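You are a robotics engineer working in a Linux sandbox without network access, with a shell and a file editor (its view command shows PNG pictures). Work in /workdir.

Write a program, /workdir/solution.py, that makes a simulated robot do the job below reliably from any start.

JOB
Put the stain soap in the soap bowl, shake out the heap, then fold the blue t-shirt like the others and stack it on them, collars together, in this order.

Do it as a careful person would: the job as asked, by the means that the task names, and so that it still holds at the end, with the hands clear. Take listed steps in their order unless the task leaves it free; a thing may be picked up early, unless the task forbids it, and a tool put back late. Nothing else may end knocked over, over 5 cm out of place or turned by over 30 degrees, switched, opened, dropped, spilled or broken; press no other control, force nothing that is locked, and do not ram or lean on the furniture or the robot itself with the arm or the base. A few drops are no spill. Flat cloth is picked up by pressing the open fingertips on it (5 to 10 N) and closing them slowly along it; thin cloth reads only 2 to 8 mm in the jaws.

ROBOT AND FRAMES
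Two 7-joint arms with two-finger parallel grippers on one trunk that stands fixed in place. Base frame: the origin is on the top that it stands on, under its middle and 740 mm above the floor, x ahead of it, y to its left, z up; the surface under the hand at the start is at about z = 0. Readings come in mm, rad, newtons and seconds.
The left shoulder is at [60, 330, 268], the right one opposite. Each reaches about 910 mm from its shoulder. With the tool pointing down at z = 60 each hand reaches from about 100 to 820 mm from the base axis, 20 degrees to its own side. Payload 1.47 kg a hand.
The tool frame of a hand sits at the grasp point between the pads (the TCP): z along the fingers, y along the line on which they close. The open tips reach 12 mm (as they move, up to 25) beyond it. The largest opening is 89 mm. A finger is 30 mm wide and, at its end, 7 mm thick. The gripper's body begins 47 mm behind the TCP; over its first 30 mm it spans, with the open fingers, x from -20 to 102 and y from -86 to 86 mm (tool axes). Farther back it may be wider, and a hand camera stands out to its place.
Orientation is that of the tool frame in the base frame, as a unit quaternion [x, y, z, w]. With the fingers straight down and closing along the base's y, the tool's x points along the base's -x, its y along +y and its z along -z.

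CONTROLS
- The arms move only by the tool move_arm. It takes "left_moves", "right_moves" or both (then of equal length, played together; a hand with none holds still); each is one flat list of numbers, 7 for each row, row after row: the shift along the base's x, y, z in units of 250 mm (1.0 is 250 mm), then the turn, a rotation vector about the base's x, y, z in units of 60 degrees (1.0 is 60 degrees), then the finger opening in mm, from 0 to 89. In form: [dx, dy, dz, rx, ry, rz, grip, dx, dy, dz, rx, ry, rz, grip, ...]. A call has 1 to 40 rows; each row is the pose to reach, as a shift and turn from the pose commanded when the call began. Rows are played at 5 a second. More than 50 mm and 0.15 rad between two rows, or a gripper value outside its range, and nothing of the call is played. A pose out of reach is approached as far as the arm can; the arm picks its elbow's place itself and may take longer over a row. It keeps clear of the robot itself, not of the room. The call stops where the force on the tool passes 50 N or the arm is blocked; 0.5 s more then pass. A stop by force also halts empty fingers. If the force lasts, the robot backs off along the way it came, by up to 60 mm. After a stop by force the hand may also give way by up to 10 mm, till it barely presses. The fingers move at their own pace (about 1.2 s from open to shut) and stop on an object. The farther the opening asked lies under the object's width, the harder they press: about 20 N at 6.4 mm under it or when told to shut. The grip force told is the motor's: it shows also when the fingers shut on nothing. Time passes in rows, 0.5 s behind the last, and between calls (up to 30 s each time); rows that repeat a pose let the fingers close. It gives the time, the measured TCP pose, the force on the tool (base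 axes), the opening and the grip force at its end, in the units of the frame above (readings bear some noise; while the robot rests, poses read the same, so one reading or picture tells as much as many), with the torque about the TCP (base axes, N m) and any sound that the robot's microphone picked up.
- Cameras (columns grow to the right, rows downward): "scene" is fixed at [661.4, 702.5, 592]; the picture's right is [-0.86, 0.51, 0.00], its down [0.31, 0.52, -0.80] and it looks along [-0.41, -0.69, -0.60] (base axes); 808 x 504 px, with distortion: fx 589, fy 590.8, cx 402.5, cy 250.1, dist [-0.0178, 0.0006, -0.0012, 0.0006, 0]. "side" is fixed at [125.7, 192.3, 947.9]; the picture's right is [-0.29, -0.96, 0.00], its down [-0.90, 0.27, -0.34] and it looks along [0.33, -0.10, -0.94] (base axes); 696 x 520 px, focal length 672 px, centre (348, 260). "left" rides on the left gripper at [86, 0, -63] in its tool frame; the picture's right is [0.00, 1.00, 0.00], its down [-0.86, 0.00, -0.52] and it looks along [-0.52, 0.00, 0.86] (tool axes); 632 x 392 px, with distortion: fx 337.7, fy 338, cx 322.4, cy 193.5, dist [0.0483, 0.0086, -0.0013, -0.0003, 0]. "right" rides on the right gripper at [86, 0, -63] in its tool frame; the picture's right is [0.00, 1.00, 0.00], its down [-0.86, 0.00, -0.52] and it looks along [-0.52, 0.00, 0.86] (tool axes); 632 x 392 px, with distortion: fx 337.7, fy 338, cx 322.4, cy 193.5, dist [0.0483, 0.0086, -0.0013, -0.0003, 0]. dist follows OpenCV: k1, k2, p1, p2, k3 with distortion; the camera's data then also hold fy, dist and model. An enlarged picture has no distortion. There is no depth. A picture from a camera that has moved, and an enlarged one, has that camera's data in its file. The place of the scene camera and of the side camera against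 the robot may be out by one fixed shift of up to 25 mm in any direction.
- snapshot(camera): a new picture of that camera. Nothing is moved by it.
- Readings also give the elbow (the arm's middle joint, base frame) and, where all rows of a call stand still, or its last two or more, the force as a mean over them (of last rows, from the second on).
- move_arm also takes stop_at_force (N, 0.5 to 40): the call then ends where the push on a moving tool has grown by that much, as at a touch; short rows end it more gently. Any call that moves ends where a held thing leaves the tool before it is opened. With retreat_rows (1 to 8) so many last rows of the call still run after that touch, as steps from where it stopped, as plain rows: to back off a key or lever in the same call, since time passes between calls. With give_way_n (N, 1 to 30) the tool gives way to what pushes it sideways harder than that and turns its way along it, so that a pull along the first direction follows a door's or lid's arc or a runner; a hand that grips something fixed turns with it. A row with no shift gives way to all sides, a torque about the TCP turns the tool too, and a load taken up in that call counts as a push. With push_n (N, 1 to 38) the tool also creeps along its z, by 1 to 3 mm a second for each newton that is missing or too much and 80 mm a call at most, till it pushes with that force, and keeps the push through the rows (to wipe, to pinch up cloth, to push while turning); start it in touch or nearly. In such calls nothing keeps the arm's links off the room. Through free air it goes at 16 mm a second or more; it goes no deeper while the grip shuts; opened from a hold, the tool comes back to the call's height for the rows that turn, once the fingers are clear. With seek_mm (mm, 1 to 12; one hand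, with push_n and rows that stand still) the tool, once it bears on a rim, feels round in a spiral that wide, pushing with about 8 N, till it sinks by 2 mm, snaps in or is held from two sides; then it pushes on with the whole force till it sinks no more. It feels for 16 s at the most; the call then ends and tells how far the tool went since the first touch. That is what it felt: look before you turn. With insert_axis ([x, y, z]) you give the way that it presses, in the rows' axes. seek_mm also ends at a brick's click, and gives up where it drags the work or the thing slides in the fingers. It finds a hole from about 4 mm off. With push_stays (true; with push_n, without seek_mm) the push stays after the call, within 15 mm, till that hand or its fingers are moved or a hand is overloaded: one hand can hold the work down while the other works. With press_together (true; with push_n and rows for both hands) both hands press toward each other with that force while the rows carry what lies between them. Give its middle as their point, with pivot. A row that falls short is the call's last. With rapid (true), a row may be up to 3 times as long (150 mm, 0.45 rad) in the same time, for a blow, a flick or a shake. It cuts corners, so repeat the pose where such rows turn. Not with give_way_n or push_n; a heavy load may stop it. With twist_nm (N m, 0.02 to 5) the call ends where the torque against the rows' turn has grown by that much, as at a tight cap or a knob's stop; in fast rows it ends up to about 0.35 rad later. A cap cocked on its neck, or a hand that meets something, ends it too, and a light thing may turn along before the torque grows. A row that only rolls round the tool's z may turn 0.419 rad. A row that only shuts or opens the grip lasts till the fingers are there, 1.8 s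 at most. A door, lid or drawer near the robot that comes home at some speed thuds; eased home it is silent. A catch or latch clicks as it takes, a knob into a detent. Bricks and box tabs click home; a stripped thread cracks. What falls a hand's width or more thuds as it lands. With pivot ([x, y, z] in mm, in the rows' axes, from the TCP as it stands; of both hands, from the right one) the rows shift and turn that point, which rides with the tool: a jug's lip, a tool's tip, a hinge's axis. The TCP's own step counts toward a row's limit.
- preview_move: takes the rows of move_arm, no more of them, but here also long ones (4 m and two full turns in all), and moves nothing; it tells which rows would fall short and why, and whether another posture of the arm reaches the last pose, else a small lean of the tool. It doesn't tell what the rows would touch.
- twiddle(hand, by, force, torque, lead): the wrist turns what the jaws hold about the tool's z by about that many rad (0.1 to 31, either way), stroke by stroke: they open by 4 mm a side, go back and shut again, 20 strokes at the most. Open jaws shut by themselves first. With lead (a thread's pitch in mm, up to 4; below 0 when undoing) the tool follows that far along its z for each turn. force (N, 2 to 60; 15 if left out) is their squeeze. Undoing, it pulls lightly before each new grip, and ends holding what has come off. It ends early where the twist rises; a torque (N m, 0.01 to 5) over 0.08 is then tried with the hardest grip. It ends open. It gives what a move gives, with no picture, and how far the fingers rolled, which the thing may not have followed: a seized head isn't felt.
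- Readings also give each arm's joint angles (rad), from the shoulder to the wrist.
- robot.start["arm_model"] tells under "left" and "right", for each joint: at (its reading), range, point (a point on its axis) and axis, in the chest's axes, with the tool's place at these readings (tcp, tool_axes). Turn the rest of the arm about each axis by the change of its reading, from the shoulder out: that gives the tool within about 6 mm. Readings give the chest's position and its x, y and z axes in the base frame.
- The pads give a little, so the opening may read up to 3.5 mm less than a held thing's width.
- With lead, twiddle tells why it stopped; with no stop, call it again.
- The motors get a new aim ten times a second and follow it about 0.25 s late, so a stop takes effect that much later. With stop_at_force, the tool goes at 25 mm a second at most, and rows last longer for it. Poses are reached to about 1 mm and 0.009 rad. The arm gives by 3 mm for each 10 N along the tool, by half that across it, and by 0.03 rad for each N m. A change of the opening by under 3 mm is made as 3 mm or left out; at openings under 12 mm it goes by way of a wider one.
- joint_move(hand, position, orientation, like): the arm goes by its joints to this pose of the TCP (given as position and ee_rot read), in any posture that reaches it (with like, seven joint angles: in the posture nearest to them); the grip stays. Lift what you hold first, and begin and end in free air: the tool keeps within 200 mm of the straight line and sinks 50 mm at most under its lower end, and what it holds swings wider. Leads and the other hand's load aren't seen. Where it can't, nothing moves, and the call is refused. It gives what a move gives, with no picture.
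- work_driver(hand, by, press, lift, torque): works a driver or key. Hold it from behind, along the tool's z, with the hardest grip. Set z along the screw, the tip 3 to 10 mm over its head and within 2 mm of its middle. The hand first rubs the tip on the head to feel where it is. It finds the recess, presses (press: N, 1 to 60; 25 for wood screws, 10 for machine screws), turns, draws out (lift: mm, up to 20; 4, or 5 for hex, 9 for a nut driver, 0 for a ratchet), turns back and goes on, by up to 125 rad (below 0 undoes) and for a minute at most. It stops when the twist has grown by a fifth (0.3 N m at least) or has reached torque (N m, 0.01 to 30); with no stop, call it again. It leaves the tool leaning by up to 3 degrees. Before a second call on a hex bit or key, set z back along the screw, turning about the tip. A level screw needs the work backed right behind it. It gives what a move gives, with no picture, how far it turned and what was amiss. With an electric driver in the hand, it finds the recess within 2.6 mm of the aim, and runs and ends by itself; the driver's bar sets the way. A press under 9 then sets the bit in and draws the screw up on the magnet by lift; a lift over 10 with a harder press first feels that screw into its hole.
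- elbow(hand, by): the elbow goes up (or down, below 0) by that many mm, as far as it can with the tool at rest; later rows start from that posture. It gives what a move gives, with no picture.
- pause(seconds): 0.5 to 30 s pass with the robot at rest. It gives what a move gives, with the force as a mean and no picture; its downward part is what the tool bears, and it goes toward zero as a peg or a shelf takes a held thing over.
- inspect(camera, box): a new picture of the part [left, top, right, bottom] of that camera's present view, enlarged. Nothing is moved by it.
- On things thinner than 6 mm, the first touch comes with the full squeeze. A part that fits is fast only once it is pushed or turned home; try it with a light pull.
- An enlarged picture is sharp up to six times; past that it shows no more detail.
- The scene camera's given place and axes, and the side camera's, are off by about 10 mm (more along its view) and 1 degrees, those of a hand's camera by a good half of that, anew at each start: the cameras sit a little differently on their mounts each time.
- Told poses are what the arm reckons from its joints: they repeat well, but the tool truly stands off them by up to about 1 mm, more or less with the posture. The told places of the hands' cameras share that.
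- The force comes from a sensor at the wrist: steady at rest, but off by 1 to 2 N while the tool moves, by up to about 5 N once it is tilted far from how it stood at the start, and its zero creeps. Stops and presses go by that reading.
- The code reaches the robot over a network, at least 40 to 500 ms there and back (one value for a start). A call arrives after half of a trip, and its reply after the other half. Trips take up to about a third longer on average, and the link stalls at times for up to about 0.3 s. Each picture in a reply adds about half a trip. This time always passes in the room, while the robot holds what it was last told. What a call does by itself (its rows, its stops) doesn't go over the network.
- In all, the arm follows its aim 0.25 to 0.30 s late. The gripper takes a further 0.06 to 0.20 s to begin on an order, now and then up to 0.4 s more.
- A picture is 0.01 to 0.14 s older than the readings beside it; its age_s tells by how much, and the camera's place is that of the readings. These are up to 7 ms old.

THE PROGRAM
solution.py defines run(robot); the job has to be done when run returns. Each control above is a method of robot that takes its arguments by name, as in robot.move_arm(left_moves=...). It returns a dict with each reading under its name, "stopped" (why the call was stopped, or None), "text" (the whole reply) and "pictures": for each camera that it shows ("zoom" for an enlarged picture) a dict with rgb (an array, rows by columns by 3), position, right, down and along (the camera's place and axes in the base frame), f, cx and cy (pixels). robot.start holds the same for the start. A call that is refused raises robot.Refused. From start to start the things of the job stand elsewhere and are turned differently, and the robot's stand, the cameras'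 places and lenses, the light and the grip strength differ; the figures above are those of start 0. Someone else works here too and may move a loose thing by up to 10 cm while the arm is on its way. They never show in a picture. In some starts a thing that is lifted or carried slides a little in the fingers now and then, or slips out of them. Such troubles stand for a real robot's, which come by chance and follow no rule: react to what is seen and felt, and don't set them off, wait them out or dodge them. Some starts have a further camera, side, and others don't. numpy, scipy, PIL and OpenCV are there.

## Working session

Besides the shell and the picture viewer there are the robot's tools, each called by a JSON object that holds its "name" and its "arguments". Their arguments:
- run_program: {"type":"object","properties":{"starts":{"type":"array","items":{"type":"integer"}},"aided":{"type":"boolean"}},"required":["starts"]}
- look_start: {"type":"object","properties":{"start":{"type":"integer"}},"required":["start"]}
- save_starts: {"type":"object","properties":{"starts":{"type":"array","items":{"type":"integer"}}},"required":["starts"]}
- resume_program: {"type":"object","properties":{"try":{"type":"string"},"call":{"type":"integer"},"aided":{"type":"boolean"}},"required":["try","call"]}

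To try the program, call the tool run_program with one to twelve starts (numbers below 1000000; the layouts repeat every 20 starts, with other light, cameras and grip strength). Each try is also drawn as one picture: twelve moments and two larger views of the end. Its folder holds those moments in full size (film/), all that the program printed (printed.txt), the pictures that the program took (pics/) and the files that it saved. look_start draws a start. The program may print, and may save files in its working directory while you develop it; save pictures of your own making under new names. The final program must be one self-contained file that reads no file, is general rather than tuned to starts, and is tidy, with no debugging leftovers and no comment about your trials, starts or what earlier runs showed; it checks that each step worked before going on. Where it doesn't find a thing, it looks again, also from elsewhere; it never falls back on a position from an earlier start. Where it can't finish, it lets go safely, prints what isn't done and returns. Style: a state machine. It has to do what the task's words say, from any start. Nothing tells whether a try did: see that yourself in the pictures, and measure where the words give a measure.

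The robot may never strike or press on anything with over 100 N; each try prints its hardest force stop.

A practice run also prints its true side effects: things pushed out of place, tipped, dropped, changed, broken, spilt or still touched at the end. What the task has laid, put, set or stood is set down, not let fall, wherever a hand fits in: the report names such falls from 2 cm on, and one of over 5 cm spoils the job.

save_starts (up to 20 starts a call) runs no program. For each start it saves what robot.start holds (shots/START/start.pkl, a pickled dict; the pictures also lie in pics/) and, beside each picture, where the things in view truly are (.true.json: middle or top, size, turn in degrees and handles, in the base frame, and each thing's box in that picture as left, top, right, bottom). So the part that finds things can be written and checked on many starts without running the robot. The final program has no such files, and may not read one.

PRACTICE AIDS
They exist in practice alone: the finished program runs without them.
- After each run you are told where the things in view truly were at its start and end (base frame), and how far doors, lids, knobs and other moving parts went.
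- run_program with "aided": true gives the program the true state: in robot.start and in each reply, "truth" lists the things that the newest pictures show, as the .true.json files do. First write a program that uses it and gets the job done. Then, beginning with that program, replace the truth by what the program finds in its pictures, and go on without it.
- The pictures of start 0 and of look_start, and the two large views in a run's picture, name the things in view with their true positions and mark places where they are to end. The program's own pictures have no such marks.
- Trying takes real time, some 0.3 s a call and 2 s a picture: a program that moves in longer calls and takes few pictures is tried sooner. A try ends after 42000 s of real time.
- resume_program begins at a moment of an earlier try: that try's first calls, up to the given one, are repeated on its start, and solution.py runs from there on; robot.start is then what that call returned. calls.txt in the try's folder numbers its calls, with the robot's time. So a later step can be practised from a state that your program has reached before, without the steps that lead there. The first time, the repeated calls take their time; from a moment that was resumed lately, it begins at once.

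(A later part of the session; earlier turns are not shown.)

```bash
cd /workdir && cat src/e4.py; ls runs/008_start23; cat runs/008_start23/truth_0*.json | head -c 3000
```

```text
#          stage 1 pair, hem inset, side fold, half fold, carry
V = {23: ('S1c1', 15, 'two', 'B45', 1), 25: ('S1c1', 26, 'sym', 'A45', 45), 27: ('c3c1', 15, 'two', 'A0', 90), 28: ('c3c1', 26, 'sym', 'A45', 2),
     29: ('S1c0', 15, 'sym', 'B0', 45), 31: ('S1c0', 26, 'two', 'A1', 2), 33: ('c3c0', 20, 'sym', 'A1', 1), 34: ('c2c1', 20, 'two', 'B45', 1),
     35: ('c2c1', 20, 'sym', 'B1', 45), 30: ('S1c1', 20, 'two', 'B0', 90), 259: ('c3c1', 20, 'sym', 'A45', 90), 26: ('S1c1', 20, 'sym', 'B45', 45)}
FAR = {3: 680, 5: 690, 7: 630, 8: 710, 9: 680, 11: 690, 13: 700, 14: 650, 15: 660, 10: 680, 19: 690, 6: 690}
LEANS = ((0, 0), (20, 2), (35, 6), (-15, 3))
def low(xy, lean, z=0): return at(xy, z + 13 * abs(np.sin(np.radians(lean))))
def survey(g):
    for h in HANDS: g.robot.snapshot(camera=h)
    g.rest()
    for h in HANDS:
        s = SIDE[h]
        for p, c in (((400, 330 * s, 560), 0), ((400, 0, 560), -70 * s), ((480, 330 * s, 400), 60 * s)):
            g.jump(h, (np.array(p, float), tool(c, 31))); g.robot.snapshot(camera=h)
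        g.rest([h])
def look(g, c, z=570):
    h = 'left' if c[1] > -60 else 'right'
    g.rest([OTHER[h]]); g.set_grip([h], 89)
    g.jump(h, (at((np.clip(c[0] - 60, 300, 400), c[1]), z), tool(0, 31))); g.robot.snapshot(camera=h)
    g.shift([h], np.array([60, 140 * SIDE[h], -30.]), step=120, hold=2); g.robot.snapshot(camera=h); g.robot.snapshot(camera='scene')
    return g.robot.thing('blue')
def soap(g):
    for k in range(3):
        s = g.robot.thing('stain'); b = np.array(g.robot.thing('soap bowl')['centre'][:2]); c = np.array(s['centre'][:2])
        if norm(c - b) < 40: return
        best = []
        for h in HANDS:
            O = []
            for flip, (lean, cost), turn in itertools.product((0, 180), LEANS, (0, 45, -45, 90, -90, 135, -135)):
                R, Q = tool(s['yaw'] + flip, lean), tool(s['yaw'] + flip + turn, lean)
                O.append(Option([(at(c, 190), R), (low(c, lean, 4), R), (at(c, 190), R), (at(b, 150), Q), (low(b, lean, 10), Q), (at(b, 130), Q)], cost + abs(turn) / 90))
            best.append(g.choose({h: O}))
        ch, cost = min(best, key=lambda b: b[1]); (h, o), = ch.items(); log('soap', h, cost)
        g.approach(ch, 70); g.robot.snapshot(camera=h)
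        if norm(np.array(g.robot.thing('stain')['centre'][:2]) - c) > 5: continue
        try:
            g.move({h: o.path[1:2]}); g.set_grip([h], 36); g.move({h: o.path[2:5]}); g.set_grip([h], 58); g.move({h: o.path[5:]})
        except Trouble as e: log('soap trouble', e); g.set_grip([h], 70); g.shift([h], np.array([0, 0, 120.]))
        g.robot.snapshot(camera=h); look(g, (400, 0))
def place(g, outline):
    pile = g.robot.thing('red'); bowl = np.array(g.robot.thing('soap bowl')['centre'][:2]); out = []
    P = np.concatenate([np.linspace(a, b, 6) for a, b in zip(outline, outline[1:] + outline[:1])])
    for th in range(-20, 41, 5):
        u, n = unit(th), unit(th + 90)
        X, Y = [a.ravel() for a in np.meshgrid(np.arange(150, 400, 10.), np.arange(-300, 300, 10.))]
        W = np.c_[X, Y][:, None] + P[:, :1] * u + P[:, 1:] * n; D = W - pile['centre'][:2]
        dp = norm(np.maximum(np.stack([abs(D @ unit(pile['yaw'])) - 120, abs(D @ unit(pile['yaw'] + 90)) - 125], -1), 0))
        o = lambda x: np.maximum(x, 0).max(1) ** 2
        c = o(50 - dp) + o(125 - norm(W - bowl)) * 2 + o(W[..., 0] - FAR.get(START % 20, 680) + 10) + o(170 - norm(W)) + sum(o(215 - norm(W - [60, 330 * s])) for s in (1, -1))
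        c = c + .2 * th ** 2 + .002 * Y ** 2 + .01 * (X - 200) ** 2; i = c.argmin(); out.append((c[i], np.array([X[i], Y[i]]), th))
    c, e, th = min(out, key=lambda a: a[0]); log('place', round(c), e, th); return e, th
def pinch(g, ch, z=8):
    g.move({h: [(o.path[1][0] + [0, 0, z], o.path[1][1])] for h, o in ch.items()})
    g.play({h: [(g.pose[h], g.grip[h])] * (4 + z // 4) + [(g.pose[h], 0)] for h in ch}, push_n=7)
    for h in ch: g.grip[h] = 0
def release(g, ch, w=40):
    g.set_grip(ch, w); g.move({h: o.path[-1:] for h, o in ch.items()}, step=40)
def lay_path(h, p, cam, lean, lean1, pitch, turn, end, th, span, far):
    u, n = unit(th), unit(th + 90) * SIDE[h] * span / 2; R = tool(cam, lean); c1 = cam + turn
    hang = end + u * 250; A = tool(c1, pitch, th); Q = tool(c1, lean1)
    return [(at(p, 170), R), (low(p, lean), R), (at(p, 170), R), (at(hang + n, 610), A), (at(end + u * far + n, 540), A), (at(end + u * (far - 40) + n, 420), A),
            (at(end + u * 250 + n, 170), tool(c1, 20, th)), (at(end + u * 80 + n, 50), Q), (low(end + n, lean1, 8), Q), (at(end + n, 130), Q)]
def spread(g, grips, outline, span=None, z=8, far=540):
    end, th = place(g, outline); best = []
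    for order in (grips, grips[::-1]):
        turn = wrap(th + 90 - heading(order[0][0] - order[1][0]))
        if abs(turn) > 130: continue
        O = {}
        for h, (p, closing) in zip(HANDS, order):
            O[h] = []
            for flip, (lean, c0), (lean1, c1), pitch, extra in itertools.product((90, -90), LEANS, LEANS[::3], (40, 58), (0,) if span else (0, 45, -45)):
                a = (h, p, closing + flip, lean, lean1, pitch, turn + extra, end, th)
                O[h].append(Option(lay_path(*a, span or 380, far), c0 + c1 + abs(extra) / 20, args=a))
        best.append(g.choose(O))
    ch, cost = min(best, key=lambda b: b[1]); log('spread', [round(b[1], 1) for b in best], {h: r0(o.args[2:7]) for h, o in ch.items()})
    if cost > 60: raise Trouble('no plan')
    g.approach(ch, 45)
    for h in ch: g.robot.snapshot(camera=h)
    pinch(g, ch, z)
    d = norm(grips[0][0] - grips[1][0]); d = min(d, span or d)
    path = lambda d: {h: lay_path(*o.args, d, far) for h, o in ch.items()}
    g.move({h: p[2:4] for h, p in path(d).items()}, step=80)
    if min(g.opening(h) for h in ch) < .8: log('MISSED'); g.move({h: p[6:9] for h, p in path(d).items()}, step=80); release(g, ch); return
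    if not span:
        g.move({h: p[3:4] for h, p in path(470).items()}, stop_at_force=2.5); d = norm(g.pose['left'][0] - g.pose['right'][0]) - 15; log('span', d)
    P = path(d); u = at(unit(th), 0)
    g.play({h: [((P[h][3][0] + a * u + [0, 0, b], P[h][3][1]), 0) for a, b in ((0, 0), (70, -40), (-50, -10), (70, -40), (-50, -10), (70, -40), (0, 0))] for h in ch}, rapid=True)
    g.robot.snapshot(camera='scene')
    E = path(d - 12)
    g.move({h: P[h][4:8] + E[h][8:9] for h in ch}, step=70)
    for h in ch: ch[h].path = E[h]
    release(g, ch)
def fold(g, jobs, hands=None, tag=''):
    """jobs: (from, to, closing, turn); the cloth goes over in an arc"""
    best = []
    for order in hands or (itertools.permutations(HANDS, len(jobs))):
        O = {}
        for h, (p, q, closing, turn, z1) in zip(order, jobs):
            O[h] = []; r = norm(q - p) / 2
            for flip, (lean, c0), (lean1, c1) in itertools.product((90, -90), LEANS, LEANS):
                R, Q = tool(closing + flip, lean), tool(closing + flip + turn, lean1)
                arc = [(at(p + (q - p) * s, 8 + r * k + z1 * s), between((p, R), (q, Q), s)[1]) for s, k in ((.12, .4), (.35, .72), (.6, .72), (.85, .35))]
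                O[h].append(Option([(at(p, 130), R), (low(p, lean), R)] + arc + [(low(q, lean1, z1), Q), (at(q + (q - p) / r * 8, 130), Q)], c0 + c1))
        best.append(g.choose(O))
    ch, cost = min(best, key=lambda b: b[1]); log('fold', tag, [round(b[1], 1) for b in best], list(ch))
    if cost > 40: return False
    g.approach(ch, 45); pinch(g, ch, 8 if 'side' in tag else 16)
    g.move({h: o.path[2:7] for h, o in ch.items()}, step=35); g.robot.snapshot(camera='scene'); release(g, ch)
    return True
def carry(g, grips, out, flip, side=False):
    pile = g.robot.thing('red'); th = wrap(pile['yaw'] - 90, 180); pc = np.array(pile['centre'][:2])
    turn = wrap(th - (out if flip else out + 180)); u = unit(th + 90 * side); end = pc - u * (92 if side else 105)
    if side: out = out + 90 * (-1 if flip else 1)
    mid = np.mean([p for p, _ in grips], 0); best = []
    for order in itertools.permutations(HANDS, len(grips)):
        O = {}
        for h, (p, closing) in zip(order, grips):
            O[h] = []; rel = p - mid; off = unit(heading(rel) + turn) * norm(rel); e = end + off; base = g.arms[h].base
            t = turn - (2 * wrap(closing - out, 180) if flip and abs(wrap(closing - out, 180)) < 60 else 0)
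            def air(xy, z, cam, more=0): return at(xy, z), tool(cam, np.clip((norm(xy - base) - 600) / 4.2, 0, 75) + more, heading(xy - base))
            for f, (lean, c0), more, far in itertools.product((90, -90), LEANS, (0, 12), (240, 200, 160)):
                R = tool(closing + f, lean); c1 = closing + f + t; back = p - unit(out) * 170
                if side: via = [(at(p - unit(out) * 20, 90), R), air(p, 150, closing + f), air(e + u * 270, 160, c1), air(e + u * 200, 160, c1), air(e + u * 110, 130, c1), air(e + u * 30, 85, c1)]
                else: via = [(at(p - unit(out) * 70, 150), R), air(back, 330, closing + f), air(e + u * far, 335, c1, more), air(e + u * (far - 10), 260, c1, more), air(e + u * far / 2, 170, c1, more), air(e + u * 30, 85, c1, more)]
                O[h].append(Option([(at(p, 130), R), (low(p, lean), R)] + via + [air(e, 58, c1, more), air(e - u * 10, 160, c1, more)], c0 + more / 6 + (240 - far) / 4))
        best.append(g.choose(O))
    ch, cost = min(best, key=lambda b: b[1]); log('carry', turn, [round(b[1], 1) for b in best], list(ch))
    if cost > 80: return
    g.approach(ch, 65); pinch(g, ch, 24)
    g.move({h: o.path[2:5] for h, o in ch.items()}); g.robot.snapshot(camera='scene')
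    g.move({h: o.path[5:9] for h, o in ch.items()}, step=35); release(g, ch, 45)
def corners(b, c, u):
    C = np.array(b['corners'])[:, :2]; n = np.array([-u[1], u[0]]); o = np.argsort(C @ u); a, f = C[o[:2]], C[o[2:]]
    return a[np.argsort(-a @ n)], f[np.argsort(-f @ n)]
def end_grips(E, out, kind, ia=15, ib=22):
    u, n = unit(out), (E[0] - E[1]) / norm(E[0] - E[1])
    if kind == 1: return [(E.mean(0) - ia * u, out)]
    return [(E[i] - u * {0: ia, 45: 17, 90: ib}[kind] - s * n * {0: ib, 45: 17, 90: ia}[kind], heading(u * np.cos(np.radians(kind)) + s * n * np.sin(np.radians(kind)))) for i, s in ((0, 1), (1, -1))]
def main(g):
    pair, inset, side, half, cry = V.get(START, V[23]); R = g.robot
    survey(g); soap(g)
    b = look(g, R.thing('blue')['centre']); c = np.array(b['centre'][:2]); a = heading(np.array(b['neck'][:2]) - c)
    def heap(x, y, closing): return c + x * unit(a) + y * unit(a + 90), a + closing
    H = {'S1': heap(66, -84, 40), 'c3': heap(108, -2, 90), 'c1': heap(-112, 6, 90), 'c0': heap(-8, 78, 90), 'c2': heap(24, -88, 10)}
    spread(g, [H[pair[:2]], H[pair[2:]]], [(0, 220), (380, 190), (380, -190), (0, -220)], z=20, far=480)
    FULL = [(0, 178), (290, 178), (320, 245), (420, 260), (480, 70), (480, -70), (420, -260), (320, -245), (290, -178), (0, -178)]
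    for k in range(3):
        b = look(g, R.thing('blue')['centre']); oc = np.array(b['own_corners'])[:, :2]; c = np.array(b['centre'][:2]); nk = np.array(b['neck'][:2])
        if k and b['lies_open'] > .8 or time.time() - T0 > 3600 or k == 2: break
        if norm(oc[0] - oc[1]) > 230:
            n = (oc[0] - oc[1]) / norm(oc[0] - oc[1]); u = np.array([-n[1], n[0]]); u *= np.sign(u @ (c - oc[0])); G = []
            for p, s in ((oc[0], 1), (oc[1], -1)): G.append((p - s * n * 19 + u * inset, heading(u)))
            spread(g, G, FULL, 312)
        else:
            spread(g, [(p + 15 * (c - p) / norm(c - p), heading(p - c)) for p in oc[2:]], [(0, 250), (380, 190), (380, -190), (0, -250)], far=480)
    if b['lies_open'] < .7: return
    hem = oc[:2].mean(0); u = (nk - hem) / norm(nk - hem); n = np.array([-u[1], u[0]]); th = heading(u)
    def over(p, z1=14):
        s = np.sign((p - hem) @ n); p = p - s * n * 15
        return p, p - 2 * s * n * (s * (p - hem) @ n - 100), th + 90, 0, z1
    hems = sorted(oc[:2] + 20 * u, key=lambda p: -(p @ n)); sl = sorted(oc[2:], key=lambda p: -(p @ n))
    for i in (0, 1):
        if side == 'two' and fold(g, [over(hems[i]), over(sl[i], 18)], tag='side'): b = look(g, c); continue
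        fold(g, [over(sl[i], 18)], tag='side sleeve')
        if side == 'two': fold(g, [over(hems[i])], tag='side hem')
        b = look(g, c)
    if side == 'sym':
        if not fold(g, [over(p) for p in hems], tag='side hems'):
            for p in hems: fold(g, [over(p)], tag='side hem')
        b = look(g, c)
    near, far = corners(b, c, u); kind = int(half[1:])
    E, T, out = (near, far, th + 180) if half[0] == 'B' else (far, near, th); L = abs((far.mean(0) - near.mean(0)) @ u)
    G = end_grips(E, out, kind)
    fold(g, [(p, p - unit(out) * (L - 36), cl, -2 * wrap(cl - out, 180), 26) for p, cl in G], tag='half')
    b = look(g, T.mean(0) + unit(out) * 100); near, far = corners(b, c, u)
    out += 180
    if cry == 2: carry(g, end_grips(np.array([near[1], far[1]]), th - 90, 1, 22), out, False, True)
    else: carry(g, end_grips(far if half[0] == 'B' else near, out, cry, 20, 25), out, half[0] == 'B')
    look(g, R.thing('red')['centre'])
def run(robot):
    g = Rig(Spy(robot))
    try: main(g)
    except Trouble as e:
        log('TROUBLE', e); print('trouble', e)
        try: g.robot.snapshot(camera='scene')
        except Exception: pass
    except Exception: log(traceback.format_exc()); print('crash')
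calls.txt
film
film.png
log.txt
mount.pkl
pics
printed.txt
solution.py
truth_001.json
truth_002.json
truth_006.json
truth_008.json
truth_010.json
truth_013.json
truth_015.json
truth_017.json
truth_021.json
truth_027.json
truth_031.json
truth_033.json
truth_034.json
truth_038.json
truth_040.json
truth_041.json
truth_046.json
truth_047.json
truth_053.json
truth_060.json
truth_062.json
truth_063.json
truth_067.json
truth_068.json
truth_073.json
truth_080.json
truth_082.json
truth_083.json
truth_091.json
truth_097.json
truth_099.json
truth_100.json
truth_108.json
truth_114.json
truth_116.json
truth_117.json
truth_125.json
truth_131.json
truth_133.json
truth_134.json
truth_141.json
truth_147.json
truth_149.json
truth_150.json
[{"name": "stain soap", "centre": [445.0, -253.0, 13.0], "size": [70.0, 45.0, 25.0], "yaw": -134.0, "tilt": 0, "foot_top_z": [0.0, 25.0]}, {"name": "bowl", "top": [241.0, 172.0, 5.0], "size": [78.0, 78.0], "yaw": 150.0}, {"name": "blue painting t-shirt", "centre": [516.0, -133.0, 35.0], "corners": [[479.0, -218.0, 10.0], [625.0, -199.0, 4.0], [543.0, -32.0, 6.0], [412.0, -71.0, 7.0]], "top_z": 128.0, "own_corners": [[597.0, -136.0, 2.0], [521.0, -155.0, 1.0], [499.0, -34.0, 1.0], [578.0, -205.0, 3.0]], "lies_open": 0.17, "neck": [423.0, -81.0, 2.0]}, {"name": "soap bowl", "centre": [241.0, 172.0, 18.0], "size": [128.0, 125.0, 35.0], "yaw": 150.0, "tilt": 0, "foot_top_z": [0.0, 35.0]}][{"name": "stain soap", "centre": [445.0, -253.0, 13.0], "size": [70.0, 45.0, 25.0], "yaw": -134.0, "tilt": 0, "foot_top_z": [0.0, 25.0]}, {"name": "bowl", "top": [241.0, 172.0, 5.0], "size": [78.0, 78.0], "yaw": 150.0}, {"name": "blue painting t-shirt", "centre": [516.0, -133.0, 35.0], "corners": [[479.0, -218.0, 10.0], [625.0, -199.0, 4.0], [543.0, -32.0, 6.0], [412.0, -71.0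, 7.0]], "top_z": 128.0, "own_corners": [[597.0, -136.0, 2.0], [521.0, -155.0, 1.0], [499.0, -34.0, 1.0], [578.0, -205.0, 3.0]], "lies_open": 0.17, "neck": [423.0, -81.0, 2.0]}, {"name": "soap bowl", "centre": [241.0, 172.0, 18.0], "size": [128.0, 125.0, 35.0], "yaw": 150.0, "tilt": 0, "foot_top_z": [0.0, 35.0]}][{"name": "stain soap", "centre": [445.0, -253.0, 13.0], "size": [70.0, 45.0, 25.0], "yaw": -134.0, "tilt": 0, "foot_top_z": [0.0, 25.0]}, {"name": "bowl", "top": [241.0, 172.0, 5.0], "size": [78.0, 78.0], "yaw": 150.0}, {"name": "blue painting t-shirt", "centre": [516.0, -133.0, 35.0], "corners": [[479.0, -218.0, 10.0], [625.0, -199.0, 4.0], [543.0, -32.0, 6.0], [412.0, -71.0, 7.0]], "top_z": 128.0, "own_corners": [[597.0, -136.0, 2.0], [521.0, -155.0, 1.0], [499.0, -34.0, 1.0], [578.0, -205.0, 3.0]], "lies_open": 0.17, "neck": [423.0, -81.0, 2.0]}, {"name": "folded red t-shirt", "centre": [520.0, -513.0, 31.0], "size": [215.0, 244.0, 21.0], "yaw": 97.0, "tilt": 0, "foot_top_z": [21.0, 41.0]}, {"name": "folded yellow t-shirt", "centre": [510.0, -514.0, 10.0], "size": [215.0, 244.0, 21.0], "yaw": 96.0, "tilt": 0, "foot_top_z": [-2.0, 22.0]}][{"name": "stain soap", "centre": [445.0, -253.0, 13.0], "size": [70.0, 45.0, 25.0], "yaw": -134.0, "tilt": 0, "foot_top_z": [0.0, 25.0]}, {"name": "bowl", "top": [241.0, 172.0, 5.0], "size": [78.0, 78.0], "yaw": 150.0}, {"name": "blue painting t-shirt", "centre": [516.0, -133.0, 35.0], "corners": [[479.0, -218.0, 10.0], [625.0, -199.0, 4.0], [543.0, -32.0, 6.0], [412.0, -71.0, 7.0]], "top_z": 128.0, "own_corners": [[597.0, -136.0, 2.0], [521.0, -155.0, 1.0], [499.0, -34.0, 1.0], [578.0, -205.0, 3.0]], "lies_open": 0.17, "neck": [423.0, -81.0, 2.0]}, {"name": "folded red t-shirt", "centre": [520.0, -513.0, 31.0], "size": [215.0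, 244.0, 21.0], "yaw": 97.0, "tilt": 0, "foot_top_z": [21.0, 41.0]}, {"name": "folded yellow t-shirt", "centre": [510.0, -514.
```

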